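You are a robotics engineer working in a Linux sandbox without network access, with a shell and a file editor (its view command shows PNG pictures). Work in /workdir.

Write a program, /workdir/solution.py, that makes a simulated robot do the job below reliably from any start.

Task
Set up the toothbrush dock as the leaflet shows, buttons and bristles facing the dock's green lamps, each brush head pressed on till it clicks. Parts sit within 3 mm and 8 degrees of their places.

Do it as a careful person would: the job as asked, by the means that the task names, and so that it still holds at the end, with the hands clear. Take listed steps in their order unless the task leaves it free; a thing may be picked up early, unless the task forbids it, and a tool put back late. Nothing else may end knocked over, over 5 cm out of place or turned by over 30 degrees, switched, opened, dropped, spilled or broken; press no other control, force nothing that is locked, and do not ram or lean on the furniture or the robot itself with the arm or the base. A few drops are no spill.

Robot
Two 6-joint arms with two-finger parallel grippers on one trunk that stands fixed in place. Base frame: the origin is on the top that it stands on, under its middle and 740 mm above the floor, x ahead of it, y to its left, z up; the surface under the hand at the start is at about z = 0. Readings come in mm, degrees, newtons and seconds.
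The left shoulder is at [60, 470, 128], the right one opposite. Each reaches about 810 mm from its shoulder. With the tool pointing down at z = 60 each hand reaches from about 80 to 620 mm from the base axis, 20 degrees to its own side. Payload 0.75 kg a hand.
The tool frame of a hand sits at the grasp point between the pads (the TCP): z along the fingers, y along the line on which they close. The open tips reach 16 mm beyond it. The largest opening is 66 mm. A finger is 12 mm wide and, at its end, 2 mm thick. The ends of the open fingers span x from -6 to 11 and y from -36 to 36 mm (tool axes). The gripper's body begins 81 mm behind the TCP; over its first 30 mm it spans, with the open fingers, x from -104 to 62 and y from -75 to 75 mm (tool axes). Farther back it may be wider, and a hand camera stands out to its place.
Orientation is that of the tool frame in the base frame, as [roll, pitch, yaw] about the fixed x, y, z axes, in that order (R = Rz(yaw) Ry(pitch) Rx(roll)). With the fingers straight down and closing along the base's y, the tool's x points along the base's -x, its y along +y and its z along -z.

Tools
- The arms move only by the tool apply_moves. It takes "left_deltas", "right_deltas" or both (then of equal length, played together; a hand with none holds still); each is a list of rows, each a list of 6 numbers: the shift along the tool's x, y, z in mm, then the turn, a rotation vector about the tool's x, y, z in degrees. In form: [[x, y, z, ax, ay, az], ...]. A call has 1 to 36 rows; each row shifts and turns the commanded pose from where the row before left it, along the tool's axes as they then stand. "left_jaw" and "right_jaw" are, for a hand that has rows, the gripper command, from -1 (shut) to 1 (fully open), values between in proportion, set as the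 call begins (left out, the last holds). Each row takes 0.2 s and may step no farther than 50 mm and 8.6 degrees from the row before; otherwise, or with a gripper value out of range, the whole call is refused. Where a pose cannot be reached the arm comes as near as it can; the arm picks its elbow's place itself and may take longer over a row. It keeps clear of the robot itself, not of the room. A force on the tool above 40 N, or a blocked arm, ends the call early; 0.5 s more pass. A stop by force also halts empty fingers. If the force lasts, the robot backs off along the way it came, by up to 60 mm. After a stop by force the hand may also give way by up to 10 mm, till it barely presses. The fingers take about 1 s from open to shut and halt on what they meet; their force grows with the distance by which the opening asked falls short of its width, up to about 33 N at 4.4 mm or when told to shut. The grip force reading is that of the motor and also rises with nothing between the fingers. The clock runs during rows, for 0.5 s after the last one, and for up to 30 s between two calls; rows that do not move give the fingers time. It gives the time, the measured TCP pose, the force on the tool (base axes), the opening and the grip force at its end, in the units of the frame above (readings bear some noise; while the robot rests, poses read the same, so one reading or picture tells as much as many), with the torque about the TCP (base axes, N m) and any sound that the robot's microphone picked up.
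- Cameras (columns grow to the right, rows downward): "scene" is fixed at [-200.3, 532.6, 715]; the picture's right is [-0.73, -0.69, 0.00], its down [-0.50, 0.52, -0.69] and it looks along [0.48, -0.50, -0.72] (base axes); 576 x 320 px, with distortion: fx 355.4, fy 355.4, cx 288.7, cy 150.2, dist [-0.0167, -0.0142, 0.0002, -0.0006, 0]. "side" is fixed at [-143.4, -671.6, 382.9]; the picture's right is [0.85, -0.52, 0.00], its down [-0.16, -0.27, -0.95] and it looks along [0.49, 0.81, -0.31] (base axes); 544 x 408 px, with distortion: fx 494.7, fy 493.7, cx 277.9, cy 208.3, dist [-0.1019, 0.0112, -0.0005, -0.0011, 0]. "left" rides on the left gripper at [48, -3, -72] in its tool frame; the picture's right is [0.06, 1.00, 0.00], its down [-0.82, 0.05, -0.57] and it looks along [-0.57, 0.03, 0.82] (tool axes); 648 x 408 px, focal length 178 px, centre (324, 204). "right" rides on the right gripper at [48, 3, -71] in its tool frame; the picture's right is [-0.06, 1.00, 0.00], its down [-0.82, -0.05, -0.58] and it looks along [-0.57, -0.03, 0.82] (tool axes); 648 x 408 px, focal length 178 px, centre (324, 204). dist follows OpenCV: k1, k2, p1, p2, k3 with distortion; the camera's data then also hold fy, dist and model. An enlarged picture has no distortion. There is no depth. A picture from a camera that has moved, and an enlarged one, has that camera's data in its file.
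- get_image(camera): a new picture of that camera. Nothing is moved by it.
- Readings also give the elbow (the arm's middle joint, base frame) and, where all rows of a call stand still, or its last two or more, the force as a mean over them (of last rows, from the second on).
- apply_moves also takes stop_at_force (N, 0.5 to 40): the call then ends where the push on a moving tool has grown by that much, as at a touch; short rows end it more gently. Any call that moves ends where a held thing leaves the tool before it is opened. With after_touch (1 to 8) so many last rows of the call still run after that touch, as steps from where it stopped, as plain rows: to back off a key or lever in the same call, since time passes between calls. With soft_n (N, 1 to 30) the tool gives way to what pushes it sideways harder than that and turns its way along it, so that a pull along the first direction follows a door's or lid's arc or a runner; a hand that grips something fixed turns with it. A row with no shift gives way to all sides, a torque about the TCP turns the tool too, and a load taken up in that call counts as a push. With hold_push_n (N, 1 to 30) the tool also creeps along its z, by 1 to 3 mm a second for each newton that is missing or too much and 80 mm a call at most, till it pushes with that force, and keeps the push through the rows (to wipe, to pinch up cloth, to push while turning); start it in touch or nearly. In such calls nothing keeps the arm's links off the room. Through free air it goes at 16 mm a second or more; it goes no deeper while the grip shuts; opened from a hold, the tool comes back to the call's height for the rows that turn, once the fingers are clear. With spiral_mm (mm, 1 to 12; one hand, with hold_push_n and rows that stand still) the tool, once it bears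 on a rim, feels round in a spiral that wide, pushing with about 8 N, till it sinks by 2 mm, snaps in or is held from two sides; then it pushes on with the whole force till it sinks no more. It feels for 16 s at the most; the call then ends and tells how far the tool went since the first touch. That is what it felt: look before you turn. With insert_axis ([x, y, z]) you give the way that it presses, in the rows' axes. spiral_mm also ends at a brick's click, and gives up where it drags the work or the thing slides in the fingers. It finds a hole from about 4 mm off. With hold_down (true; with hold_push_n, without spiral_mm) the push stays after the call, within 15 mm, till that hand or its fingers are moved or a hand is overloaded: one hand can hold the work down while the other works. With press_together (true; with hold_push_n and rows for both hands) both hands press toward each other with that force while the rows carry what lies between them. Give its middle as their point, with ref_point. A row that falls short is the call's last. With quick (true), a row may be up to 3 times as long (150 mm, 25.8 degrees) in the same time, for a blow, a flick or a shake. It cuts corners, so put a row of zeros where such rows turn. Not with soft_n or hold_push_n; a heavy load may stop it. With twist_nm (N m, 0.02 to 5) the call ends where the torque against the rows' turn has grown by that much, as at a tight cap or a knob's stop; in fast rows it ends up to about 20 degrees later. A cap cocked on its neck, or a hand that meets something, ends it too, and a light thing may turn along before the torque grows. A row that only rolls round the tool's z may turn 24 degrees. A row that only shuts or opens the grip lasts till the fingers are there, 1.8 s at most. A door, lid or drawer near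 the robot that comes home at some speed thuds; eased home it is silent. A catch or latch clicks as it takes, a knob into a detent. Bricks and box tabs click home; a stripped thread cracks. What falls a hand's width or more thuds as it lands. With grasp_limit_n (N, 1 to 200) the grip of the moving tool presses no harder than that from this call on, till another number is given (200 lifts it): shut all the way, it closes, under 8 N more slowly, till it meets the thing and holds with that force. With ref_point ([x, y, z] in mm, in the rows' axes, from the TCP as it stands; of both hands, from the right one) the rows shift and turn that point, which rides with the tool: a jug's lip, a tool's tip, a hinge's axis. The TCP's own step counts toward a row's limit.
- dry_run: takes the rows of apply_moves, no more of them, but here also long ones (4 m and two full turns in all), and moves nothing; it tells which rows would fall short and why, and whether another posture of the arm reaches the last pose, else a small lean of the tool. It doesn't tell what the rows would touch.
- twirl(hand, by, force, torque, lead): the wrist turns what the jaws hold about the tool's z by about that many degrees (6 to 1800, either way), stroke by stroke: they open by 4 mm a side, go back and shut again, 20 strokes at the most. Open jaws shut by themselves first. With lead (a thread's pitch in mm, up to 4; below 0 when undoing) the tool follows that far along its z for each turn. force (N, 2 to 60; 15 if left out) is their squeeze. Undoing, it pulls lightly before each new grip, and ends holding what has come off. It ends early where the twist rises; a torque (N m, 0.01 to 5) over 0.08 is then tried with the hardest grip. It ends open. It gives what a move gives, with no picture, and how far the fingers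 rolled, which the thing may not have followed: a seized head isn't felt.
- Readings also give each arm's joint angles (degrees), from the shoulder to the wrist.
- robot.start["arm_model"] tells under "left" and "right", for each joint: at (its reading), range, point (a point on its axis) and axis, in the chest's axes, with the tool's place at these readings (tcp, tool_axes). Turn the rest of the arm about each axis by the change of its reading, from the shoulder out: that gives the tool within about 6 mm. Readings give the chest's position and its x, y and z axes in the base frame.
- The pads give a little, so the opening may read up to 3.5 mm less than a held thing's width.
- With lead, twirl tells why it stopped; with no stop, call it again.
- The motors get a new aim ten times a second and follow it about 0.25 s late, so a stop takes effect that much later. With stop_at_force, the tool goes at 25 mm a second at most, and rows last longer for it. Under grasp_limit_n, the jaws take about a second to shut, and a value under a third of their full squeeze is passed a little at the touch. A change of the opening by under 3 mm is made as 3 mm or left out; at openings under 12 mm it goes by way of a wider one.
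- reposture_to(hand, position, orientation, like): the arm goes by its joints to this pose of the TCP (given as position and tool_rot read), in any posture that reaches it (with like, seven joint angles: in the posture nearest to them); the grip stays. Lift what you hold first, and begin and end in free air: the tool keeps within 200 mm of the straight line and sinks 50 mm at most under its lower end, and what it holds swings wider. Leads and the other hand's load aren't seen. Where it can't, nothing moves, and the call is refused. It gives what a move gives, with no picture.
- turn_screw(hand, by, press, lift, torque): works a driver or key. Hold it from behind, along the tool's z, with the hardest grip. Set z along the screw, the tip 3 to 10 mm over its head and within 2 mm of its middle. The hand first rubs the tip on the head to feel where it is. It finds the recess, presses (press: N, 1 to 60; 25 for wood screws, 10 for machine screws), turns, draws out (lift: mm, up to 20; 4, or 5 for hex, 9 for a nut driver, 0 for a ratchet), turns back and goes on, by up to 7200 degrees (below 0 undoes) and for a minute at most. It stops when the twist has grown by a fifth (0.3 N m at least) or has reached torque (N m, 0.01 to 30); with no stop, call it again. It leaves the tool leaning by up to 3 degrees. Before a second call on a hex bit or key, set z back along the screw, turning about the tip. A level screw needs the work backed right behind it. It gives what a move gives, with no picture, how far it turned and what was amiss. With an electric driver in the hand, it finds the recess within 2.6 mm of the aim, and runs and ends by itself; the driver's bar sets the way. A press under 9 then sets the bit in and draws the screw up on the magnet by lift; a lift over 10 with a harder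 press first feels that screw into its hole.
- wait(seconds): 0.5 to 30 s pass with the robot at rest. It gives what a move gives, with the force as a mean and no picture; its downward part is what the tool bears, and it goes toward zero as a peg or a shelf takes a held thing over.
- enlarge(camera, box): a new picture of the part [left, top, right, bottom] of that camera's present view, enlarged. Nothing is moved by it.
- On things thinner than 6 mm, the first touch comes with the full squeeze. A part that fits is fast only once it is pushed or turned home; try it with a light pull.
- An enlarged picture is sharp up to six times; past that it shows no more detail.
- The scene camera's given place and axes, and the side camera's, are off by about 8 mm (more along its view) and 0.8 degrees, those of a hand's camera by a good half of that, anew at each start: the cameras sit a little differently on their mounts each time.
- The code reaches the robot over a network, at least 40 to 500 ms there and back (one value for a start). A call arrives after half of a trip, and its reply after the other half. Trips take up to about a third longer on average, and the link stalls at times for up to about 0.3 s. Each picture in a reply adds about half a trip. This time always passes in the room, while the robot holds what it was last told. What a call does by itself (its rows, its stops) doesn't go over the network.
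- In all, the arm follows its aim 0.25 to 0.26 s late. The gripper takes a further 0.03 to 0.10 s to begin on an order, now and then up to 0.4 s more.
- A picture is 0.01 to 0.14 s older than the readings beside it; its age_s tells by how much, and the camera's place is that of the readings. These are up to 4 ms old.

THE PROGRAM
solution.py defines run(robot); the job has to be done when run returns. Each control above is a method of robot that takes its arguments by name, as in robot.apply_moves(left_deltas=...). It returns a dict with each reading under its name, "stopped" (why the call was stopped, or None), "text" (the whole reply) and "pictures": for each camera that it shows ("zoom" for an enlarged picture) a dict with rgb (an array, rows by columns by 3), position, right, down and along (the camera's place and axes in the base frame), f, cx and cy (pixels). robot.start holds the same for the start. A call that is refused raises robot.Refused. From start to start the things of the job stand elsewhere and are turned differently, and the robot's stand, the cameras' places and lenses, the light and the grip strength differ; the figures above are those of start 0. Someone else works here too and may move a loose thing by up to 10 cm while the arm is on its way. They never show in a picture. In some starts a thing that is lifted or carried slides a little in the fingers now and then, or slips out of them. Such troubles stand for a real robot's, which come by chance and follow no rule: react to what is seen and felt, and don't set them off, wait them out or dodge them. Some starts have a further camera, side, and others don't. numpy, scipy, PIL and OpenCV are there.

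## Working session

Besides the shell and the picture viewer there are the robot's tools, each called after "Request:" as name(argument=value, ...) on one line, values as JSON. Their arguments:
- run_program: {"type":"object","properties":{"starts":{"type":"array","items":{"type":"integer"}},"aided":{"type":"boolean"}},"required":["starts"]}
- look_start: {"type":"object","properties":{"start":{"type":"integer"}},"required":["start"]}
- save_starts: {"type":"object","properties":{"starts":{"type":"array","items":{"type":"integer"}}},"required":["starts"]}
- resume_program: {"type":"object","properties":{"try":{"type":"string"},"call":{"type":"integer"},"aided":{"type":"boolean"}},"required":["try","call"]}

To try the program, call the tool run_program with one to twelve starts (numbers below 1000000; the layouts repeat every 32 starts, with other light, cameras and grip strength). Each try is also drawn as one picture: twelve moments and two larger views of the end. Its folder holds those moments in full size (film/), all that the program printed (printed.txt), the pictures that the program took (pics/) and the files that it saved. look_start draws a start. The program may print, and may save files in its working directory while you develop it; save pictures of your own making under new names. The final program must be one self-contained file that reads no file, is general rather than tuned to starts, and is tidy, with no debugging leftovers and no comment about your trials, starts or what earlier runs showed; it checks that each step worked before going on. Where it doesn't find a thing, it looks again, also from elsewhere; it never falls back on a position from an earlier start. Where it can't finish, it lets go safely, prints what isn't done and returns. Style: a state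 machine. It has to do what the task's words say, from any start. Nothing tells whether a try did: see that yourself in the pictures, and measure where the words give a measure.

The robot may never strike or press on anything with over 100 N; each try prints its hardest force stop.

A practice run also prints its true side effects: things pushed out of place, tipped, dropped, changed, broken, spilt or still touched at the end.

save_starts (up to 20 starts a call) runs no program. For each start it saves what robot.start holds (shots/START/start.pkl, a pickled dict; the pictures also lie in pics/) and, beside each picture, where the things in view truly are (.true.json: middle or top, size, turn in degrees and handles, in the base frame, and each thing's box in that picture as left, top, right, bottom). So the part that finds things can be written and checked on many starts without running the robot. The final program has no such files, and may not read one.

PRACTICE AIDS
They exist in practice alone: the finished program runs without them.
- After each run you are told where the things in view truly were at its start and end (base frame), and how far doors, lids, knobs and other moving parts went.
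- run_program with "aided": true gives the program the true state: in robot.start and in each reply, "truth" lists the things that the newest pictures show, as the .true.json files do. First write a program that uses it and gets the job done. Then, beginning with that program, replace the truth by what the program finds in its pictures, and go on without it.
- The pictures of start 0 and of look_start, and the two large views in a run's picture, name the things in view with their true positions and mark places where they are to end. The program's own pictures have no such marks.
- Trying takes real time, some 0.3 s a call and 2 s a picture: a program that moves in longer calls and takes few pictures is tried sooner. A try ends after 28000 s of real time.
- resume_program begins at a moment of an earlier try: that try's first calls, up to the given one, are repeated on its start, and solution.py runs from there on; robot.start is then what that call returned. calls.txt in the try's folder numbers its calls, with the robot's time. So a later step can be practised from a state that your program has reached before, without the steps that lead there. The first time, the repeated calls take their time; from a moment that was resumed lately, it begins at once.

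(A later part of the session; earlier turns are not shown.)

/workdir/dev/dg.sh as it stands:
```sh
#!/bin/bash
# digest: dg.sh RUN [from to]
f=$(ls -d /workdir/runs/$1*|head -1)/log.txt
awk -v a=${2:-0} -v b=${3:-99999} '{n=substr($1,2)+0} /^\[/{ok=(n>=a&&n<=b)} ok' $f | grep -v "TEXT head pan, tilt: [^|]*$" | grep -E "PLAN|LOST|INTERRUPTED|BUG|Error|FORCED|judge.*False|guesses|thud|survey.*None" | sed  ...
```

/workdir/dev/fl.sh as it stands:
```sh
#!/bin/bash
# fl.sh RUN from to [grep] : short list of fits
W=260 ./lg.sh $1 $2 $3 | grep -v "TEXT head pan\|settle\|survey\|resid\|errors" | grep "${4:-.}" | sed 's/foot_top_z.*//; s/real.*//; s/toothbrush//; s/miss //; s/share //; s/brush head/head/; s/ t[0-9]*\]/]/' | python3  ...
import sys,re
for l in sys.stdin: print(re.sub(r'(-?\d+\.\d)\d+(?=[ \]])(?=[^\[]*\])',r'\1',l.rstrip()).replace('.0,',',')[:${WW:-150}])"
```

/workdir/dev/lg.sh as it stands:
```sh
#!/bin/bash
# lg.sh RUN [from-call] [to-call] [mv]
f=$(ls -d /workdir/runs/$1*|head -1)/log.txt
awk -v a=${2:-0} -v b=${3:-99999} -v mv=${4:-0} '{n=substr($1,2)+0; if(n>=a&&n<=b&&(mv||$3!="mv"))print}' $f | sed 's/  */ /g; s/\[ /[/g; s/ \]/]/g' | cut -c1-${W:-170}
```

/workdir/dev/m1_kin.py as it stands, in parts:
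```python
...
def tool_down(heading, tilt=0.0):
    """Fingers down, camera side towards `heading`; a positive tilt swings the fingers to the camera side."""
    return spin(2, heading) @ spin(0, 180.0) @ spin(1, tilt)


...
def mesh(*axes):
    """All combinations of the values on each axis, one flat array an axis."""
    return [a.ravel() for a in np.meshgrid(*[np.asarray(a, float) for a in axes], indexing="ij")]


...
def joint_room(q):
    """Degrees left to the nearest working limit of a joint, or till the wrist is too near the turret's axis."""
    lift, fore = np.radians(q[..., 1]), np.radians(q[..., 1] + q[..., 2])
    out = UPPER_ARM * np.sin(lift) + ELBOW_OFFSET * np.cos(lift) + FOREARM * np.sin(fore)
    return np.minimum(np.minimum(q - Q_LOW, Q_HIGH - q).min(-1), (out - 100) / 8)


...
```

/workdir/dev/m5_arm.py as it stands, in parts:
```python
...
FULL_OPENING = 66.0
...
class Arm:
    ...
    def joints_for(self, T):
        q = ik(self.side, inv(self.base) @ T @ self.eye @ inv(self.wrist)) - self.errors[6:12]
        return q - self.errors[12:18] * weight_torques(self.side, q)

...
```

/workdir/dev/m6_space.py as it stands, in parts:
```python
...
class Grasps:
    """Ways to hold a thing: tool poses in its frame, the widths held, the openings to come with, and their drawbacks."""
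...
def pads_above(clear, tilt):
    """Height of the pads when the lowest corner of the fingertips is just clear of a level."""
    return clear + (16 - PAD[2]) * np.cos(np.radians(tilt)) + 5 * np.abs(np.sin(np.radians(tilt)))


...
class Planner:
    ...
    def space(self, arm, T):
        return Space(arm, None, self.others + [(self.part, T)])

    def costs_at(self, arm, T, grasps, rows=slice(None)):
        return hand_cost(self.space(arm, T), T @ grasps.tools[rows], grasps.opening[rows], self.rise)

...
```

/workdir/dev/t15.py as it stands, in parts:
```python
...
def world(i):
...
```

View /workdir/runs/036_start35/film.png

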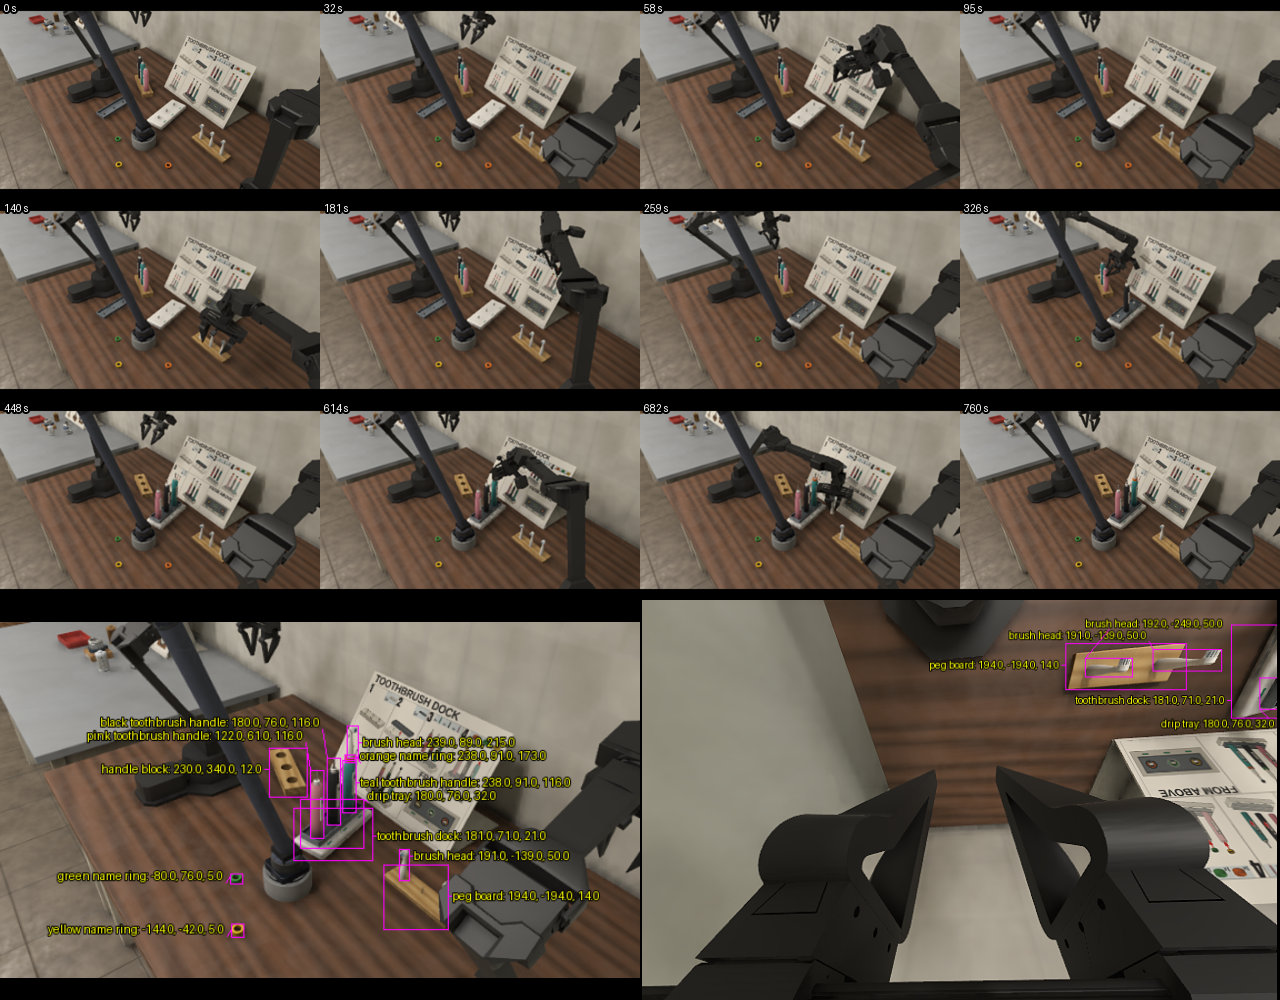

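```bash
cd /workdir/runs; for r in 010_start0 011_start0 012_start3 014_start0; do echo == $r; ls $r | tr '\n' ' '; echo; done; cat 012_start3/solution.py | tail -40; head -c 5000 012_start3/log.txt
```

```text
== 010_start0
calls.txt film film.png log.txt pics printed.txt rec.pkl solution.py 
== 011_start0
calls.txt dry.pkl film film.png log.txt pics printed.txt rec.pkl solution.py 
== 012_start3
calls.txt film film.png log.txt pics printed.txt rec.pkl solution.py 
== 014_start0
calls.txt film film.png log.txt pics pole150.pkl pole190.pkl pole200.pkl printed.txt rec.pkl solution.py 
        r=s.r.get_image(camera=cam) if box is None else s.r.enlarge(camera=cam,box=[float(x) for x in box])
        p=r['pictures']['zoom' if box is not None else cam]
        REC.append(dict(tag=tag,pic=p,cam=cam,box=box,cmd=dict(s.cmd),r={k:v for k,v in s.last.items() if k!='pictures'},truth=r.get('truth')))
        return p
    def zoom(s,h,X,pad=14,tag=''):
        p0=s.r.start['pictures'][h]
        if h in s.cmd:
            C=read(s.last,h)@inv(read(s.r.start,h))
            p=dict(p0,position=carry(C,p0['position']),**{k:C[:3,:3]@p0[k] for k in('right','down','along')})
        else: p=p0
        H,W=p0['rgb'].shape[:2]
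        uv=proj(p,X); lo=uv.min(0)-pad; hi=uv.max(0)+pad; c=(lo+hi)/2
        w=min(W,max(hi[0]-lo[0],(hi[1]-lo[1])*W/H,W/6)); hh=w*H/W
        a=np.clip(c[0]-w/2,0,W-w); b=np.clip(c[1]-hh/2,0,H-hh)
        return s.pic(h,[a,b,a+w,b+hh],tag)
    def save(s): pickle.dump(dict(rec=REC,start=s.r.start),open('rec.pkl','wb'))
def thing(r,name): 
    t=[t for t in r['truth'] if name in t['name']][0]; return upright(t['centre'][0],t['centre'][1],0,t['yaw'])
def corners(sx,sy,z0,z1): return np.array([[a*sx/2,b*sy/2,z] for a in(-1,1) for b in(-1,1) for z in(z0,z1)])
def run(robot):
    p=P(robot)
    p.go('left',[350,360,300],tool_down(180)); p.go('right',[280,-150,260],tool_down(180))
    p.go('right',[330,-520,280],tool_down(180))
    h='left'
    q=np.array([-70,-20,100,0,100,0.]); r=p.goq(h,q); 
    for a in(-80,-85,-90,-100,-110,-120,-135,-150,-170,80,100,130,160):
        q2=q.copy(); q2[0]=a
        t=robot.dry_run(left_deltas=[six(inv(fk(h,q))@fk(h,q2)).tolist()])['text']; log('dry',a,t)
    for qq in([-70,30,60,0,90,0],[-70,-60,120,0,100,0],[-70,-70,60,0,60,0],[-70,0,10,0,60,0],[-70,60,50,0,60,0]):
        q1=np.array(qq,float); qs=[q+(q1-q)*k/12 for k in range(13)]+[q1+[-2*k,0,0,0,0,0] for k in range(1,22)]
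        Ts=[fk(h,x) for x in qs]
        log('band',qq,robot.dry_run(left_deltas=[six(inv(a)@b).tolist() for a,b in zip(Ts,Ts[1:])])['text'])
    for a in(-85,-100,-120,-140):
        q2=q.copy(); q2[0]=a; T=fk(h,q2)
        try:
            r=robot.reposture_to(hand=h,position=T[:3,3].tolist(),orientation=Rotation.from_matrix(T[:3,:3]).as_euler('xyz',degrees=True).tolist())
            log('rep',a,r['text'][:900]); p.pic('scene')
        except robot.Refused as e: log('refused',a,e)
    p.pic('scene'); p.pic('side')
    p.save()
 l 1.2 q [-20.77  -7.93  85.15   0.   102.78 -20.77] err [ 0.22 -0.31 -0.24 -0.09  0.2   0.4 ] F [0.7, -0.3, 0.8] 66.0 
 r 4.5 q [55.49  6.08 76.32  0.   97.6  55.49] err [ 0.26 -0.2   0.98 -0.71 -0.29 -0.02] F [-0.9, -2.3, -1.2] 66.0 
 r 8.5 q [-10.49 -15.31  96.37   0.    98.94 -10.49] err [-0.29  0.36 -0.43  0.02 -0.03 -0.18] F [2.7, -0.1, 1.6] 66.0 
 l 11.3 q [-70. -20. 100.   0. 100.   0.] err [-0.42  0.56  0.06  0.7   0.08 -0.7 ] F [-0.5, -2.0, 1.6] 66.0 
dry -80 left hand would fall short: row 1 (row 1: the arm would meet the robot's body; short by 16.0 mm and 4.0 degrees; no clear posture reaches the last pose from here; it does with the tool turned by [-3.0, 15.0, 0.0] degrees about the base axes)
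dry -85 left hand would fall short: row 1 (row 1: the arm would meet the robot's body; short by 38.0 mm and 9.0 degrees; no clear posture reaches the last pose from here; it does with the tool turned by [-1.0, 15.0, 0.0] degrees about the base axes)
dry -90 left hand would fall short: row 1 (row 1: the arm would meet the robot's body; short by 60.0 mm and 14.0 degrees; no clear posture reaches the last pose from here; it does with the tool turned by [0.0, 30.0, 0.0] degrees about the base axes)
dry -100 left hand would fall short: row 1 (row 1: the arm would meet the robot's body; short by 102.0 mm and 23.0 degrees; no clear posture reaches the last pose from here)
dry -110 left hand would fall short: row 1 (row 1: the arm would meet the robot's body; short by 143.0 mm and 34.0 degrees; no clear posture reaches the last pose from here)
dry -120 left hand would fall short: row 1 (row 1: the arm would meet the robot's body; short by 183.0 mm and 44.0 degrees; no clear posture reaches the last pose from here)
dry -135 left hand would fall short: row 1 (row 1: the arm would meet the robot's body; short by 238.0 mm and 58.0 degrees; no clear posture reaches the last pose from here)
dry -150 left hand would fall short: row 1 (row 1: the arm would meet the robot's body; short by 288.0 mm and 72.0 degrees; no clear posture reaches the last pose from here)
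dry -170 left hand would fall short: row 1 (row 1: the arm would meet the robot's body; short by 344.0 mm and 90.0 degrees; no clear posture reaches the last pose from here)
dry 80 left hand would fall short: row 1 (row 1: the arm would meet the robot's body; short by 132.0 mm and 41.0 degrees; no clear posture reaches the last pose from here; it does with the tool turned by [5.0, 30.0, 0.0] degrees about the base axes)
dry 100 left hand would fall short: row 1 (row 1: the arm would meet the robot's body; short by 226.0 mm and 77.0 degrees; no clear posture reaches the last pose from here)
dry 130 left hand would fall short: row 1 (row 1: the arm would meet the robot's body; short by 396.0 mm and 129.0 degrees; no clear posture reaches the last pose from here)
dry 160 left hand would fall short: row 1 (row 1: the arm would meet the robot's body; short by 399.0 mm and 115.0 degrees; no clear posture reaches the last pose from here)
band [-70, 30, 60, 0, 90, 0] left hand would fall short: row 16, 17, 18, 19, 20, 21, 22, 23, 24, 25, 26, 27, 28, 29, 30, 31, 32, 33 (row 16: the arm would meet the robot's body; short by 13.0 mm and 1.0 degrees; no clear posture reaches the last pose from here)
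band [-70, -60, 120, 0, 100, 0] left hand would fall short: row 15, 16, 17, 18, 19, 21, 22, 23, 24, 25, 26, 27, 28, 29, 30, 31, 32, 33 (row 15: the arm would meet the robot's body; short by 4.0 mm and 2.0 degrees; no clear posture reaches the last pose from here; it does with the tool turned by [5.0, 13.0, -5.0] degrees about the base axes)
band [-70, -70, 60, 0, 60, 0] left hand would fall short: row 6, 7, 8, 9, 10, 11, 12, 13, 14, 15, 16, 17, 18, 19, 20, 21, 22, 23, 24, 25, 26, 27, 28, 29, 30, 31, 32, 33 (row 6: the arm would meet the robot's body; short by 35.0 mm and 7.0 degrees; no clear posture reaches the last pose from here; it does with the tool turned by [-3.0, -9.0, -12.0] degrees about the base axes)
band [-70, 0, 10, 0, 60, 0] left hand would fall short: row 15, 16, 17, 18, 19, 20, 21, 22, 23, 24, 25, 26, 27, 28, 29, 30, 31, 32, 33 (row 15: the arm would meet the robot's body; short by 11.0 mm and 2.0 degrees; no clear posture reaches the last pose from here)
band [-70, 60, 50, 0, 60, 0] left hand would fall short: row 16, 17, 18, 19, 20, 21, 22, 23, 24, 25, 26, 27, 28, 29, 30, 31, 32, 33 (row 16: the arm would meet the robot's body; short by 11.0 mm and 1.0 degrees; no clear posture reaches the last pose from here)
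refused -85 it found no way there; nothing moved
refused -100 it found no way there; nothing moved
refused -120 it found no way there; nothing moved
refused -140 it found no way there; nothing moved
```

```bash
cd /workdir/runs; for r in 010_start0 011_start0 014_start0; do echo == $r; sed -n '/^def run/,$p' $r/solution.py | cut -c1-240 | head -28;  done; grep -o "another posture[^;)]*" */log.txt | cut -d: -f1,2 | sort | uniq -c | head
```

```text
== 010_start0
def run(robot):
    p=P(robot)
    p.go('left',[350,360,300],tool_down(180)); p.go('right',[280,-150,260],tool_down(180))
    p.go('right',[300,-470,280],tool_down(180))
    h='left'
    p.go(h,[330,470,280],tool_down(180))
    T0=fk(h,p.cmd[h])
    for tgt in (pose([98,253,130],tool_down(57)),pose([100,60,60],tool_down(90)),pose([900,60,60],tool_down(90))):
        r=robot.dry_run(left_deltas=[six(inv(T0)@tgt).tolist()]); log({k:v for k,v in r.items()})
    r=robot.dry_run(left_deltas=[six(inv(T0)@pose([200,300,130],tool_down(180))).tolist(),[-120,0,0,0,0,0],[0,-250,0,0,0,0],[0,0,-20,0,0,0]]); log(r)
    p.go(h,[300,100,240],tool_down(180))
    def mv(rows,tag,**k):
        r=robot.apply_moves(left_deltas=rows,**k); log(tag,r['t'],np.array(r['left_position']),np.array(r['left_tool_rot']),r['left_joint angles'],r['left_force'])
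    for i in range(5): mv([[0]*6],'zero')
    for i in range(5): mv([[0,0,-20,0,0,0]],'up'); mv([[0,0,20,0,0,0]],'down')
    for i in range(5): mv([[0,0,-20,0,0,0]],'up'); mv([[0,0,2,0,0,0]]*10,'slow')
    for i in range(5): mv([[0,0,-20,0,0,0]],'up'); mv([[0,0,20,0,0,0]]+[[0]*6]*8,'hold')
    for i in range(10): mv([[0,.5,0,0,0,0]],'y')
    for i in range(10): mv([[0,0,.5,0,0,0]],'z')
    for i in range(10): mv([[0,0,.02,0,0,0]],'tiny')
    p.save()
== 011_start0
def run(robot):
    p=P(robot); rng=np.random.default_rng(2); out=[]
    p.go('left',[350,360,300],tool_down(180)); p.go('right',[280,-150,260],tool_down(180))
    p.go('right',[330,-520,280],tool_down(180))
    p.go('left',[330,520,280],tool_down(180))
    for h,n in(('left',420),('right',180)):
        s=np.sign(SHOULDER[h][1])
        r=p.go(h,[300,s*250,280],tool_down(180)); q0=ik(h,read(r,h)); t0=time.time()
        while n and time.time()-t0<600:
            pos=[rng.uniform(-170,260),s*rng.uniform(-120,450),rng.choice([17,rng.uniform(15,300)])]
            R=tool_down(rng.uniform(-180,180))
            if rng.random()<.4: a=rng.uniform(0,6.3); R=rot(rng.uniform(0,45)*np.array([np.cos(a),np.sin(a),0]))@R
            q=ik(h,pose(pos,R))
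            if joint_room(q)<2: continue
            mid=q0.copy(); mid[5]=q[5]
            qs=[q0+(mid-q0)*k/4 for k in range(5)]+[mid+(q-mid)*(1-(1-k/32)**1.4) for k in range(1,33)]
            Ts=[fk(h,x) for x in qs]
            r=robot.dry_run(**{h+'_deltas':[six(inv(a)@b).tolist() for a,b in zip(Ts,Ts[1:])]})
            out.append(dict(h=h,qs=np.array(qs),text=r['text'])); n-=1
        log(h,n,time.time()-t0)
        p.go(h,[330,s*520,280],tool_down(180))
    pickle.dump(out,open('dry.pkl','wb'))
    p.save()
== 014_start0
def run(robot):
    Job(_Spy(robot)).run()

import pickle, time, os
np.set_printoptions(precision=2, suppress=True, linewidth=220)
_LOG = open('log.txt', 'w'); _T0 = time.time(); _N = {'fit': 0, 'call': 0, 't': 0, 'truth': {}}
def trace(*a):
    print(f"[{_N['call']} t{_N['t']:.0f}]", *[round(x, 2) if isinstance(x, float) else x for x in a], file=_LOG, flush=True)
def trace_move(arm, reply, rows):
    trace('   mv', arm.side[0], rows, arm.tool[:3, 3].round(), 'err', arm.goal - arm.q, 'F', arm.force.round(), 'w', arm.opening, reply['stopped'] or '',
          ' | '.join(l for l in reply['text'].splitlines() if not l.startswith(('t:', 'left_', 'right_', 'chest', 'left joints', 'right joints'))))
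def trace_fit(pics, thing, T, cov, others, fit, starts):
    _N['fit'] += 1; n = _N['fit']; pic = pics[0]
    trace(' fit', n, thing.name, pic.arm.side[0], f'share {fit.share:.2f} n {fit.count} miss {fit.miss:.2f} f {pic.f:.0f}', 'moved', six(inv(T) @ fit.T))
    os.makedirs('fits', exist_ok=True)
    pickle.dump(dict(pics=[dict(png=cv2.imencode('.png', p.raw.astype(np.uint8))[1], gain=(p.rgb.sum((0, 1)) / p.raw.sum((0, 1))), f=p.f, centre=p.centre, camera=p.camera) for p in pics],
                     name=thing.name, T=T, cov=cov, fit=fit.T, share=fit.share, starts=np.array(starts), opening=pic.opening, tool=pic.arm.tool_at(pic.q),
                     others=[(t.name, t.T) for t in _N['job'].eyes.known(thing) if any(s is t.shape for s, _ in others)]), open(f'fits/{n}.pkl', 'wb'))
def trace_state(job, state):
    _N['job'] = job
    trace('STATE', state.name, job.step.part.name if job.step else '', f'real {time.time() - _T0:.0f} cpu {time.process_time():.0f}')
    pickle.dump(dict(state=state.name, errors=[a.errors for a in job.arms], eye=[a.eye for a in job.arms], things={t.name: t.T for t in job.things}), open(f"state_{_N['call']}.pkl", 'wb')) if state.name == 'CHOOSE' else None
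def trace_plan(job):
    p = job.plan; T = job.step.part.T @ p.tool
    trace('PLAN', job.step.part.name, p.arm.side, f'cost {p.cost:.1f} lean {180 - lean_of(T):.0f}', 'q', p.arm.joints_for(T).round(), 'spot', None if p.spot is None else six(p.spot).round())
def trace_survey(job):
    for t in job.things[1:]:
        if t.T is None: trace('  survey', t.name, None); continue
```

```bash
cd /workdir/dev; cat t15.py; time python3 t15.py 17; W=150 ./dg.sh 038_start49 | head -20
```

```text
import sys,time,pickle
from m6_space import *
from layouts import layout
np.set_printoptions(precision=0,suppress=True,linewidth=200)
class R: pass
def world(i):
    L=layout(i); r=R(); r.start=pickle.load(open(f'../shots/{i}/start.pkl','rb')); arms=[Arm(r,s) for s in('left','right')]
    def up(v,z=0): return upright(v[0],v[1],z,v[2])
    dock=make_dock(); dock.T=up(L['dock']); tray=make_tray(); tray.T=up(L['tray'])
    block,board=make_holders(); block.T=up(L['handle block'])
    hs=L['heads']; board.T=up(L['peg board']) if 'peg board' in L else up(np.r_[np.mean(hs,0)])
    leaf=make_leaflet(); leaf.T=up(L.get('leaflet',(600,50,-90)))
    H=[make_handle(c) for c,_ in BRUSHES]; G=[make_ring(c) for _,c in BRUSHES]; B=[make_head(k) for k in range(3)]
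    for t in H: t.T=up(L[COLOUR_NAMES[t.stuff]],5)
    for t in G: t.T=up(L[COLOUR_NAMES[t.stuff]])
    for t,s in zip(B,board.slots): t.T=board.T@s
    return arms,dock,tray,H,G,B,[dock,tray,block,board,leaf,make_pole()]+H+G+B
if __name__=='__main__':
  for i in map(int,sys.argv[1:]):
    arms,dock,tray,H,G,B,things=world(i); out=[]; t0=time.time()
    jobs=[(tray,dock.T@pose((0,POST_Y,DOCK_TOP)))]
    for P,z in((H,0),(G,SHOULDER_TOP),(B,COLLAR_TOP)):
        jobs+=[(P[k],dock.T@pose(((k-1)*POST_PITCH,POST_Y,DOCK_TOP+TRAY_FLOOR+z))) for k in(1,0,2)]
    for part,seat in jobs:
        txt=''
        for leg in range(3):
            others=[(t,t.T) for t in things if t is not part]
            p=Planner(arms,others,part,seat).best()
            if p is None: txt+='NONE'; break
            tool=part.T@p.tool; lean=180-lean_of(tool); txt+=f"{p.arm.side[0]}{lean:.0f}({p.cost:.0f})"
            if p.spot is None: break
            part.T=p.spot; txt+='>'
        part.T=seat; out.append(txt)
    print(i,*out,f'{time.time()-t0:.0f}s',flush=True)
17 NONE l20(9) l0(4) NONE r20(19)>l20(5) r52(29) l28(11) l35(13) l20(5) r0(30)>l35(20) 3s
50 t108 guesses leaflet 1.84,484,92,0,0,0,-90,1.16,484,200,0,-0,-0,-94,0.62,580,188,0,0,0,-54.
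52 t113 guesses peg board 1.62,259,-178,0,0,0,84,0.88,266,333,0,0,0,126,0.8,259,-143,0,0,0,84.
55 t124 guesses handle block 0.86,259,340,0,0,0,126,0.5,280,312,0,0,0,126,0.29,224,375,0,0,0,138.
58 t131 guesses drip tray 0.49,616,480,0,0,0,90,0.4,623,515,0,0,0,84,0.37,623,445,0,0,0,96.
64 t146 guesses green ring 
64 t146 guesses yellow ring 
64 t146 guesses orange ring 1.27,189,-38,0,0,0,0.
87 t203 guesses drip tray 0.54,-91,270,0,0,0,30,0.37,-119,249,0,0,0,36,0.31,623,396,0,0,0,96.
90 t211 guesses green ring 0.93,72,-269,0,0,0,0.
93 t222 guesses yellow ring 1.37,-33,-203,0,0,0,0.
95 t226 PLAN yellow ring right cost 40.1 lean 52 q 74. 11. 143. 65. 60. -148. spot 345. -385. 0. 0. 0. 0.
104 t243 INTERRUPTED stopped in row 4 right hand: the held thing left the tool; the commanded pose is now the measured one
120 t275 guesses yellow ring 0.25,-21,-182,0,0,0,0,0.69,-16,-182,12,-52,-91,91.
127 t298 LOST drip tray
real	0m2.952s
user	0m2.920s
sys	0m0.204s
```

View /workdir/runs/038_start49/film.png

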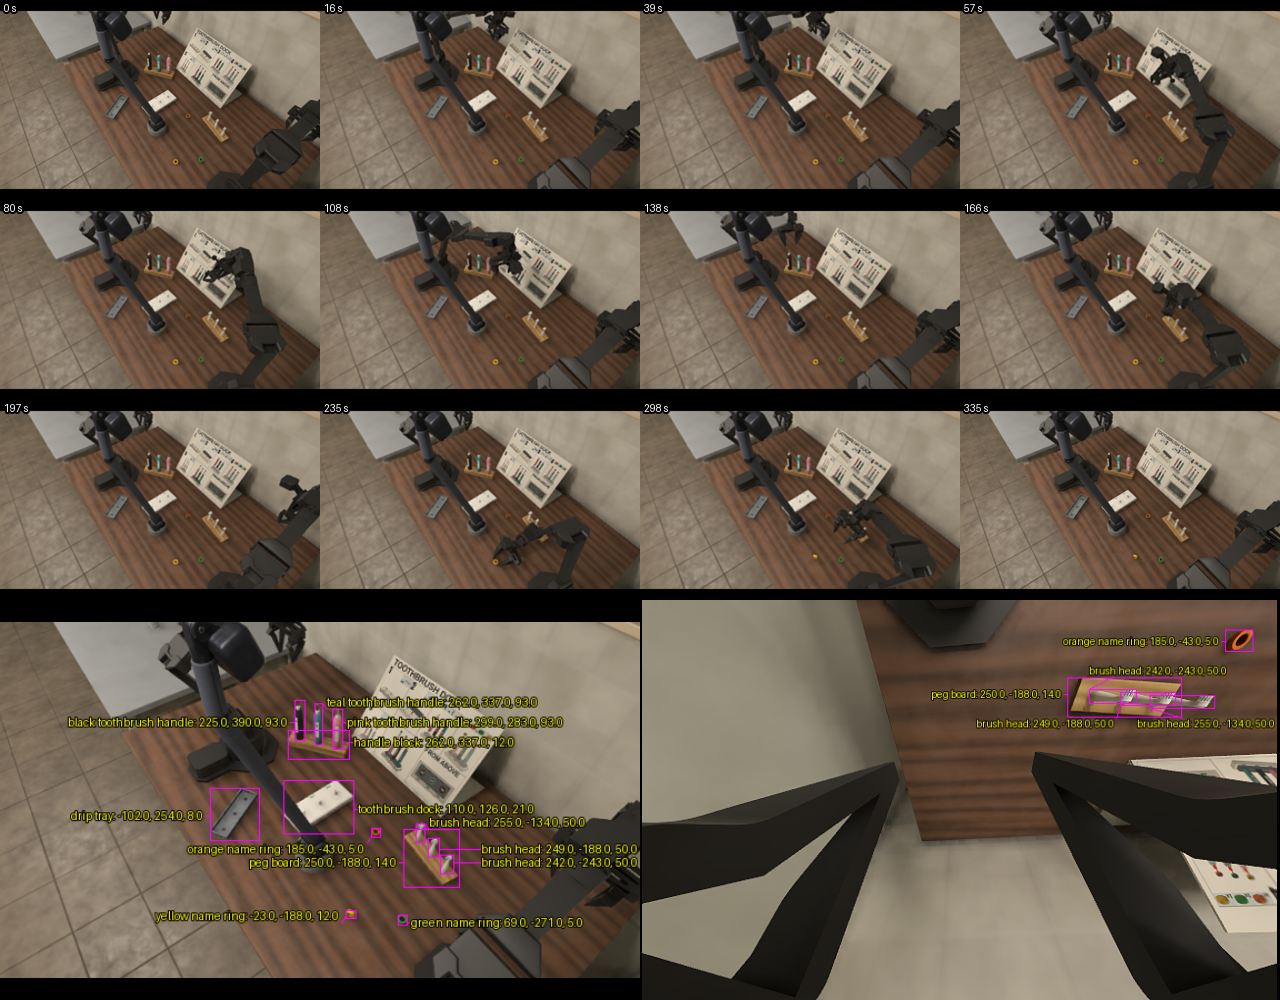

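```bash
cd /workdir/dev; cat > t73.py <<'E'
from t15 import *
import m6_space
arms,dock,tray,H,G,B,things=world(17)
arm=arms[0]; others=[(t,t.T) for t in things if t is not tray]
P=Planner(arms,others,tray,None)
def show(name,g,labels):
    c=P.costs_at(arm,tray.T,g); q=arm.joints_for(tray.T@g.tools)
    print(name,np.isfinite(c).sum(),'of',len(c))
    for k in np.argsort(c)[:6]:
        if np.isfinite(c[k]):
            gaps=P.space(arm,tray.T).gaps(q[k][None],g.opening[k],tips_may_touch=True)[0]
            print('  ',[int(l[k]) for l in labels],f'{c[k]:.1f}',q[k],f'room {joint_room(q[k]):.1f} gaps',np.sort(gaps)[:3].round(1).tolist(),np.argsort(gaps)[:3])
T2=(-35,35,-41,41,-47,47,-52,-57)
x,h,s,t=mesh((-76,-70,-60,-45),(0,180),(-16,-12,-8,0,8,12,16),T2)
show('across',Grasps(tool_down(h+s,t),np.column_stack([x,0*x,pads_above(3.5,t)]),56.0,FULL_OPENING,0),(x,h,s,t))
x,y,h,s,t=mesh((-76,-70,-62,-55,-45),(-26.8,26.8),(0,180),(-45,-30,-15,0,15,30,45),T2)
show('wall',Grasps(tool_down(h+s,t),np.column_stack([x,y,pads_above(4.5,t)]),2.5,20.0,0),(x,y,h,s,t))
show('wall high',Grasps(tool_down(h+s,t),np.column_stack([x,y,pads_above(7.5,t)]),2.5,24.0,0),(x,y,h,s,t))
y,h,s,t=mesh((-18,0,18),(90,-90),(-60,-45,-30,30,45,60),T2)
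show('end',Grasps(tool_down(h+s,t),np.column_stack([0*y-84.8,y,pads_above(4.5,t)]),2.5,28.0,0),(y,h,s,t))
E
python3 t73.py; sed -n 1,250p m5_arm.py
```

```text
across 0 of 448
wall 3 of 1120
   [-55, 26, 180, -15, -47] 17.2 [-75.  -1. 156. -68.  52. 147.] room 0.9 gaps [3.9, 6.7, 14.0] [10  9  0]
   [-45, 26, 180, -15, -52] 18.2 [-74.   3. 156. -73.  56. 154.] room 1.7 gaps [5.9, 6.3, 10.0] [10  9  0]
   [-55, 26, 180, -15, -52] 19.6 [-71.   3. 156. -70.  57. 155.] room 4.0 gaps [1.8, 6.3, 10.0] [10  9  0]
wall high 10 of 1120
   [-55, 26, 180, -15, -47] 15.0 [-75.  -2. 156. -67.  53. 146.] room 0.9 gaps [6.5, 9.4, 15.5] [10  9  1]
   [-55, 26, 0, -15, 47] 16.0 [-74.  -0. 156. -67.  53. -32.] room 2.5 gaps [3.2, 8.2, 12.0] [10  9  1]
   [-45, 26, 180, -15, -52] 16.2 [-74.   2. 156. -72.  56. 153.] room 1.7 gaps [7.8, 8.8, 13.0] [10  9  0]
   [-55, 26, 180, -15, -52] 16.3 [-71.   2. 156. -70.  57. 154.] room 4.1 gaps [4.8, 8.8, 11.2] [10  9  1]
   [-62, 26, 180, -15, -47] 16.6 [-73.  -2. 156. -65.  54. 147.] room 3.1 gaps [1.6, 9.4, 11.0] [10  9  1]
   [-55, 26, 180, -30, -52] 20.3 [-74.   7. 148. -58.  63. 153.] room 2.5 gaps [2.9, 3.7, 13.0] [10  9  0]
end 0 of 288
from m4_parts import *  # BUILD-DROP
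from m0_dev import *  # BUILD-DROP
# ---------------------------------------------------------------- arms and their calibration

PLAY = np.array([0.1, 0.2, 0.38, 0.18, 0.24, 0.12])         # degrees by which a moving joint trails its command
PLAY_PER_LOAD = np.array([0, 0.075, 0, 0, 0, 0])            # and so many more for each N m that it bears
SAG = np.array([0, 0.12, 0.055, 0.8, 0.25, 0])              # degrees by which it gives way for each N m
REST_SCATTER = spread_of(0.1, 0.3, 0.22, 0.2, 0.25, 0.15)     # degrees by which it comes to rest off the expected place
STIFFNESS = np.array([0.75, 4.6, 3.9, 0.7, 0.65, 0.2])      # N m per degree
ARM_DOUBT = np.array([4, 4, 4, 0.5, 0.5, 0.5] + [2.2] * 6 + [0.01, 0.15, 0.15, 0.3, 0.3, 0.01] + [0.9, 0.9, 0.9, 0.4, 0.4, 0.4])
CAMERA_NOISE = spread_of(0.5, 0.5, 0.5, 0.12, 0.12, 0.12)
FULL_OPENING = 66.0
TOUCH = 8.0   # newtons upward that are more than the joints' friction shows


class Interrupted(Exception):
    """A move ended before its last row, or the thing in the hand is gone."""


class Arm:
    """An arm: where its fingers and camera truly are, and moves that allow for the play in its joints."""

    def __init__(self, robot, side):
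        self.robot, self.side = robot, side
        self.load, self.in_hand, self.held_width = None, None, 0.0
        self.heard_click, self.mount_readings = False, []
        self.take(robot.start)
        self.resync()
        self.posture_in(Picture(robot.start["pictures"][side]))
        self.eye = self.mount   # the camera, seen from the fingers
        self.set_errors(np.zeros(len(ARM_DOUBT)))

    @property
    def mount(self):
        """Where the readings put the camera on the hand."""
        return step_of(np.median(self.mount_readings, 0))

    def posture_in(self, pic):
        """The joint angles at which a picture was taken."""
        self.mount_readings.append(six(inv(fk(self.side, self.q)) @ pic.given))
        return ik(self.side, pic.given @ inv(self.mount))

    def set_errors(self, errors):
        """Errors of the base's pose, the joints' zeros, their sag under weight, and the camera's mount."""
        self.errors = errors
        self.base = pose(SHOULDER[self.side]) @ step_of(errors[:6]) @ pose(-SHOULDER[self.side])
        self.wrist = self.eye @ step_of(errors[18:])

    def bent(self, q):
        return q + self.errors[6:12] + self.errors[12:18] * weight_torques(self.side, q)

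    def camera_at(self, q):
        return self.base @ fk(self.side, self.bent(q)) @ self.wrist

    def tool_at(self, q):
        return self.camera_at(q) @ inv(self.eye)

    def joints_for(self, T):
        q = ik(self.side, inv(self.base) @ T @ self.eye @ inv(self.wrist)) - self.errors[6:12]
        return q - self.errors[12:18] * weight_torques(self.side, q)

    def camera_rates(self, q):
        """How the camera's pose, in its own axes, changes with each of the errors."""
        camera = fk(self.side, self.bent(q)) @ self.wrist
        joints = adjoint(pose(R=camera[:3, :3].T)) @ jacobian(self.side, self.bent(q), camera[:3, 3])
        return np.hstack([adjoint(inv(camera) @ pose(SHOULDER[self.side])), joints, joints * weight_torques(self.side, q), np.eye(6)])

    @property
    def tool(self):
        return self.tool_at(self.q)

    @property
    def dropped(self):
        return self.load is not None and self.opening < self.held_width - max(1.5, 0.35 * self.held_width)

    @property
    def lead(self):
        """By how much the command has to be ahead of the goal, for the joints' play and their sag."""
        torques = weight_torques(self.side, self.goal)
        return self.leaning * (PLAY + PLAY_PER_LOAD * np.abs(torques)) - SAG * torques

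    def take(self, reply):
        turn = Rotation.from_euler("xyz", reply[self.side + "_tool_rot"], degrees=True)
        self.q = ik(self.side, pose(reply[self.side + "_position"], turn.as_matrix()))
        self.opening = float(reply[self.side + "_gripper_width"])
        self.force = np.array(reply[self.side + "_force"], float)
        if self.load:
            self.load.put(self.tool @ self.in_hand)
        self.listen(reply)

    def listen(self, reply):
        self.heard_click |= any("heard" in line and ("snap" in line or "click" in line) for line in reply["text"].splitlines())

    def resync(self):
        """Takes the command to stand where the arm does."""
        self.command, self.goal, self.leaning, self.trim = self.q.copy(), self.q.copy(), np.zeros(6), np.zeros(6)
        J = jacobian(self.side, self.q, np.zeros(3))
        self.command_doubt = 36 * J @ REST_SCATTER @ J.T

    def send(self, commands, opening=None, **options):
        """Plays a list of joint commands as rows."""
        rows = []
        for command in commands:
            whole = six(inv(fk(self.side, self.command)) @ fk(self.side, command))
            parts = 1 + int(max(np.linalg.norm(whole[:3]) / 45, np.linalg.norm(whole[3:]) / 8.2))
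            poses = fk(self.side, np.linspace(self.command, command, parts + 1))
            rows += six(inv(poses[:-1]) @ poses[1:]).tolist()
            self.command = np.array(command)
        if opening is not None:
            options[self.side + "_jaw"] = float(np.clip(2 * opening / FULL_OPENING - 1, -1, 1))
        for first in range(0, len(rows), 36):
            reply = self.robot.apply_moves(**{self.side + "_deltas": rows[first:first + 36]}, **options)
            self.take(reply)
            trace_move(self, reply, len(rows))  # DEV
            if reply["stopped"] or "out of reach" in reply["text"]:
                self.resync()
                raise Interrupted(reply["stopped"] or "a pose was out of reach")
            if self.dropped:
                self.goal = self.command - self.lead - self.trim
                raise Interrupted("the fingers are empty")

    def follow(self, path, pace=30.0, **options):
        """Goes through a list of joint angles at so many mm a row, each joint led by its play."""
        commands = []
        for q in path:
            ends = fk(self.side, np.linspace(self.goal, q, 5))
            steps = six(inv(ends[:-1]) @ ends[1:])
            length = max(np.linalg.norm(steps[:, :3], axis=1).sum() / pace, np.linalg.norm(steps[:, 3:], axis=1).sum() / min(7.0, pace / 2))
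            for point in np.linspace(self.goal, q, 2 + int(length))[1:]:
                self.leaning = np.clip(self.leaning + 20 * (point - self.goal), -1, 1)
                self.goal = point
                commands.append(point + self.lead + self.trim)
        self.send(commands + commands[-1:], **options)

    def travel(self, path, pace=30.0, **options):
        """A move through free air; what is left of the way then shows where the command truly stands."""
        self.trim = np.zeros(6)
        self.follow(path, pace, **options)
        J = jacobian(self.side, self.q, np.zeros(3))
        noise = J @ REST_SCATTER @ J.T
        gain = self.command_doubt @ np.linalg.inv(self.command_doubt + noise)
        self.command = self.command + np.linalg.solve(J, gain @ J @ np.clip(self.q - self.goal, -3, 3))
        self.command_doubt = (np.eye(6) - gain) @ self.command_doubt + 0.002 * noise

    def correct(self, gain, goal=None):
        """Takes part of what the joints still lack into the next commands."""
        self.trim = self.trim + gain * np.clip((self.goal if goal is None else goal) - self.q, -1.5, 1.5)

    def slide(self, *ends, pace=15.0, **options):
        """Takes the tool along straight ways from the last goal through these poses."""
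        poses = [self.tool_at(self.goal)]
        for end in ends:
            way = six(inv(poses[-1]) @ end)
            count = 1 + int(max(np.linalg.norm(way[:3]) / (0.95 * pace), np.linalg.norm(way[3:]) / 6))
            poses += [poses[-1] @ step_of(way * k / count) for k in range(1, count + 1)]
        path = self.joints_for(np.array(poses[1:]))
        self.check_reach(path)
        self.follow(path, pace, **options)

    def check_reach(self, path):
        """Refuses a way through nearby poses on which a joint would pass its limit or have to swing round."""
        if joint_room(path).min() < -0.4 or np.abs(np.diff(np.vstack([self.goal, path]), axis=0)).max() > 45:
            raise Interrupted("the way is out of reach")

    def settle(self, T, tolerance, point=(0, 0, 0), tries=4, rise=10.0):
        """Comes to rest at a pose from above, every joint leaning the way that it will go on; the miss counts at a point of the tool."""
        above, q = path = self.joints_for(np.array([shifted(T, rise * UP), T]))
        self.check_reach(path)
        way = np.where(q < above, -1, 1) * np.maximum(np.abs(q - above), 0.25)
        for attempt in range(tries):
            self.follow([q - way, q], 6.0)
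            miss = np.r_[carry(self.tool, point) - carry(T, point), six(self.tool @ inv(T))[3:]]
            trace("settle", miss, self.goal - self.q)  # DEV
            if max(np.linalg.norm(miss[:2]), abs(miss[2]) / 3, np.linalg.norm(miss[3:])) < tolerance or self.force[2] > TOUCH + 3:
                return
            if attempt < tries - 1:
                self.correct(0.7 if attempt == 0 else 0.45)

    def push(self, T, force, point):
        """Aims at a pose, with the joints' commands so far ahead that the tool pushes with this force at a point."""
        ahead = np.degrees(jacobian(self.side, self.q, point)[:3].T @ force) / 1000 / STIFFNESS
        self.goal = self.joints_for(T)
        self.send(list(np.linspace(self.command, self.goal + self.lead + self.trim + ahead, 4)[[1, 2, 3, 3]]))

    def relax(self):
        """Brings the command back to where the arm stands, so that it stops pressing."""
        self.goal, self.leaning, self.trim = self.q.copy(), np.zeros(6), np.zeros(6)
        self.send(list(np.linspace(self.command, self.goal + self.lead, 3)[1:]))

    def set_opening(self, opening, **options):
        self.send([self.command] * 5, opening, **options)


class Calibration:
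    """Fits the errors of both arms, and the places of the things that they saw, to all sightings at once."""

    def __init__(self, arms):
        self.arms, self.marks, self.sightings = arms, [], []
        self.cov = np.diag(np.tile(ARM_DOUBT ** 2, len(arms)))

    def _rates(self, arm, q, seen, mark):
        rates = np.zeros((6, len(self.arms) * len(ARM_DOUBT) + 3 * len(self.marks)))
        first = self.arms.index(arm) * len(ARM_DOUBT)
        rates[:, first:first + len(ARM_DOUBT)] = adjoint(inv(seen)) @ arm.camera_rates(q)
        if mark is not None:
            first = len(self.arms) * len(ARM_DOUBT) + 3 * mark
            rates[:, first:first + 3] = -np.eye(6)[:, [0, 1, 5]]
        return rates

    def doubt(self, arm, q, T, mark=None, last_view=None):
        """Covariance, in a thing's axes, of where it appears to this arm's camera, given its mark or its last view."""
        seen = inv(arm.camera_at(q)) @ T
        rates = self._rates(arm, q, seen, mark)
        if mark is None and last_view:
            rates -= self._rates(*last_view, inv(last_view[0].camera_at(last_view[1])) @ T, None)
        return rates @ self.cov @ rates.T + 2 * moved_spread(inv(seen), CAMERA_NOISE)

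    def add(self, arm, q, fit, mark=None):
        """Takes in the sighting of a thing that stands on the table, and returns the number of its mark."""
        seen = inv(arm.camera_at(q)) @ fit.T
        if mark is None:
            mark = len(self.marks)
            self.marks.append(upright(*fit.T[:2, 3], 0, yaw_of(fit.T)))
        info = fit.info / 1.5
        weight = info @ np.linalg.inv(np.eye(6) + moved_spread(inv(seen), CAMERA_NOISE) @ info)
        self.sightings.append((arm, q, seen, (weight + weight.T) / 2 / max(1.0, fit.miss / 0.33) ** 6, mark))
        for _ in range(3):
            self._improve()
        return mark

    def _improve(self):
        errors = np.concatenate([arm.errors for arm in self.arms] + [np.zeros(3 * len(self.marks))])
        prior = np.concatenate([np.tile(ARM_DOUBT ** -2, len(self.arms)), np.full(3 * len(self.marks), 1e-6)])
        normal, pull = np.diag(prior), prior * errors
        for arm, q, seen, weight, mark in self.sightings:
            miss, rates = six(inv(self.marks[mark]) @ arm.camera_at(q) @ seen), self._rates(arm, q, seen, mark)
            normal += rates.T @ weight @ rates
            pull += rates.T @ weight @ miss
        self.cov = np.linalg.inv(normal)
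        errors -= self.cov @ pull
        for k, arm in enumerate(self.arms):
            arm.set_errors(errors[k * len(ARM_DOUBT):(k + 1) * len(ARM_DOUBT)])
        for k, (x, y, yaw) in enumerate(errors[len(self.arms) * len(ARM_DOUBT):].reshape(-1, 3)):
            self.marks[k] = self.marks[k] @ upright(x, y, 0, yaw)
```

```bash
cd /workdir/dev; W=150 ./dg.sh 038_start17 | head -20; WW=170 ./fl.sh 038_start17 90 125 | head -50;  WW=170 ./fl.sh 038_start49 95 106; cat x6.py
```

```text
47 t86 guesses leaflet 1.83,484,92,0,0,0,-90,1.18,484,176,0,-0,-0,-94,0.6,520,284,0,-0,-0,-110.
50 t97 guesses peg board 1.71,259,-185,0,0,0,84,1.0,266,333,0,0,0,126,0.89,259,-143,0,0,0,90.
53 t110 guesses handle block 1.01,259,340,0,0,0,126,0.63,280,312,0,0,0,120,0.35,224,368,0,0,0,132.
56 t123 guesses drip tray 0.43,616,522,0,0,0,90,0.37,623,473,0,0,0,84,0.33,658,487,0,0,0,24.
62 t132 guesses green ring 
62 t132 guesses yellow ring 
62 t132 guesses orange ring 1.67,189,-41,0,0,0,0.
85 t184 guesses drip tray 0.58,-98,256,0,0,0,30,0.29,-63,277,0,0,0,30,0.25,-133,235,0,0,0,30.
88 t191 guesses green ring 1.07,75,-269,0,0,0,0.
91 t198 guesses yellow ring 1.4,-33,-203,0,0,0,0.
93 t201 PLAN yellow ring right cost 40.2 lean 52 q 75. 11. 143. 65. 59. -147. spot 345. -280. 0. 0. 0. 0.
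100 t215 INTERRUPTED stopped in row 6 right hand: the held thing left the tool; the commanded pose is now the measured one
116 t242 guesses yellow ring 0.1,-31,-208,0,0,0,0,0.27,-22,-204,12,-88,-24,24.
118 t246 PLAN yellow ring right cost 59.9 lean 52 q 74. 11. 144. 65. 59. -147. spot 345. -280. 0. 0. 0. 0.
139 t282 PLAN green ring right cost 14.5 lean 20 q 69. -8. 147. 22. 51. -126. spot 135. -280. 0. 0. 0. 0.
[91] fit 20 green ring r 0.78 n 81 0.44 sur 0.3 f 796 moved [-2.8 1.0 -0.2 0.0 -0.0 -0.0] true [69, -271, 5.0] -16 tilt=0
[91] guesses yellow ring [(1.4, array([-33., -203., 0., 0., 0., 0.]))]
[93] fit 21 yellow ring r 0.97 n 99 0.26 sur 0.3 f 982 moved [-0.5 -0.0 -0.4 -0.1 -0.1 -0.] true [-37, -207, 5.0] -47 tilt=0
[93] STATE CHOOSE
[93] PLAN yellow ring right cost 40.2 lean 52 q [75. 11. 143. 65. 59. -147.] spot [345. -280. 0. 0. 0. 0.]
[93] STATE PICK yellow ring
[95] fit 22 yellow ring r 0.99 n 86 0.17 sur 0.7 f 1066 moved [0.1 -0.0 0.5 -0.0 -0.0 -0.0] true [-37, -207, 5.0] -47 tilt=0
[98] fit 23 yellow ring r 0.84 n 71 0.40 sur 1.0 f 1071 moved [-1.3 0.4 -0.0 -0.0 -0.1 0.0] true [-37, -207, 5.0] -47 tilt=0
[98] grasp off [1.0 -0.1 -1.3 0.2 -0.1 0.0]
[99] grip 21.7 23.0
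[100] TEXT stopped in row 6 (right hand): the held thing left the tool; the commanded pose is now the measured one
[100] INTERRUPTED stopped in row 6 (right hand): the held thing left the tool; the commanded pose is now the measured one
[100] STATE RECOVER yellow ring
[102] STATE SURVEY yellow ring
[116] guesses yellow ring [(0.1, array([-31., -208., 0., 0., 0., 0.])), (0.27, array([-22., -204., 12., -88., -24., 24.]))]
[118] fit 24 yellow ring r 0.96 n 98 0.29 sur 0.7 f 1045 moved [-1.7 3.3 -0.1 -0.0 -0.1 -0.0] true [-36, -208, 5.0] -54 tilt=0
[118] STATE CHOOSE yellow ring
[118] PLAN yellow ring right cost 59.9 lean 52 q [74. 11. 144. 65. 59. -147.] spot [345. -280. 0. 0. 0. 0.]
[118] STATE PICK yellow ring
[120] fit 25 yellow ring r 1.00 n 86 0.25 sur 0.5 f 1064 moved [0.2 0.3 0.3 -0.0 -0.0 -0.0] true [-36, -208, 5.0] -54 tilt=0
[123] fit 26 yellow ring r 0.75 n 64 0.35 sur 1.0 f 1071 moved [-1.2 0.6 0.2 -0.0 -0.0 0.] true [-36, -208, 5.0] -54 tilt=0
[123] grasp off [0.5 0.6 -0.9 0.2 0.1 0.1]
[124] grip 21.4 23.0
[95] fit 22 yellow ring r 0.98 n 99 0.19 sur 0.2 f 1071 moved [-0.9 -0.8 -0.4 -0. -0. -0.0] true [-37, -207, 5.0] -47 tilt=0
[95] STATE CHOOSE
[95] PLAN yellow ring right cost 40.1 lean 52 q [74. 11. 143. 65. 60. -148.] spot [345. -385. 0. 0. 0. 0.]
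[95] STATE PICK yellow ring
[97] fit 23 yellow ring r 0.98 n 94 0.18 sur 1.1 f 774 moved [0.0 -0.7 -0.8 -0.2 -0.1 0.0] true [-37, -207, 5.0] -47 tilt=0
[100] fit 24 yellow ring r 0.81 n 68 0.44 sur 1.6 f 1071 moved [-1.1 0.5 -1.1 -0.2 -0.1 0.0] true [-37, -207, 5.0] -47 tilt=0
[100] grasp off [0.6 0.8 -1.5 -0.0 0. -0.0]
[101] grip 21.6 23.0
[103] fit 25 yellow ring r 0.95 n 57 0.15 sur 1.3 f 1071 moved [1.1 -0.1 0.4 -0.0 0.0 -0.0] true [-38, -209, 65.0] -47 tilt=0
[103] fit 26 yellow ring r 0.95 n 57 0.14 sur 2.2 f 1071 moved [1.2 -0.1 0.5 -0.0 -0.0 -0.0] true [-38, -209, 65.0] -47 tilt=0
[103] STATE CARRY yellow ring
[104] TEXT stopped in row 4 (right hand): the held thing left the tool; the commanded pose is now the measured one
[104] INTERRUPTED stopped in row 4 (right hand): the held thing left the tool; the commanded pose is now the measured one
[104] STATE RECOVER yellow ring
[106] STATE SURVEY yellow ring
_choose = Job.choose
def _ch(self):
    if not hasattr(self, 'k'):
        self.k = 1; self.errands = [self.steps[5], self.steps[4]]
    if not self.errands: return State.PARK
    return _choose(self)
Job.choose = _ch
```

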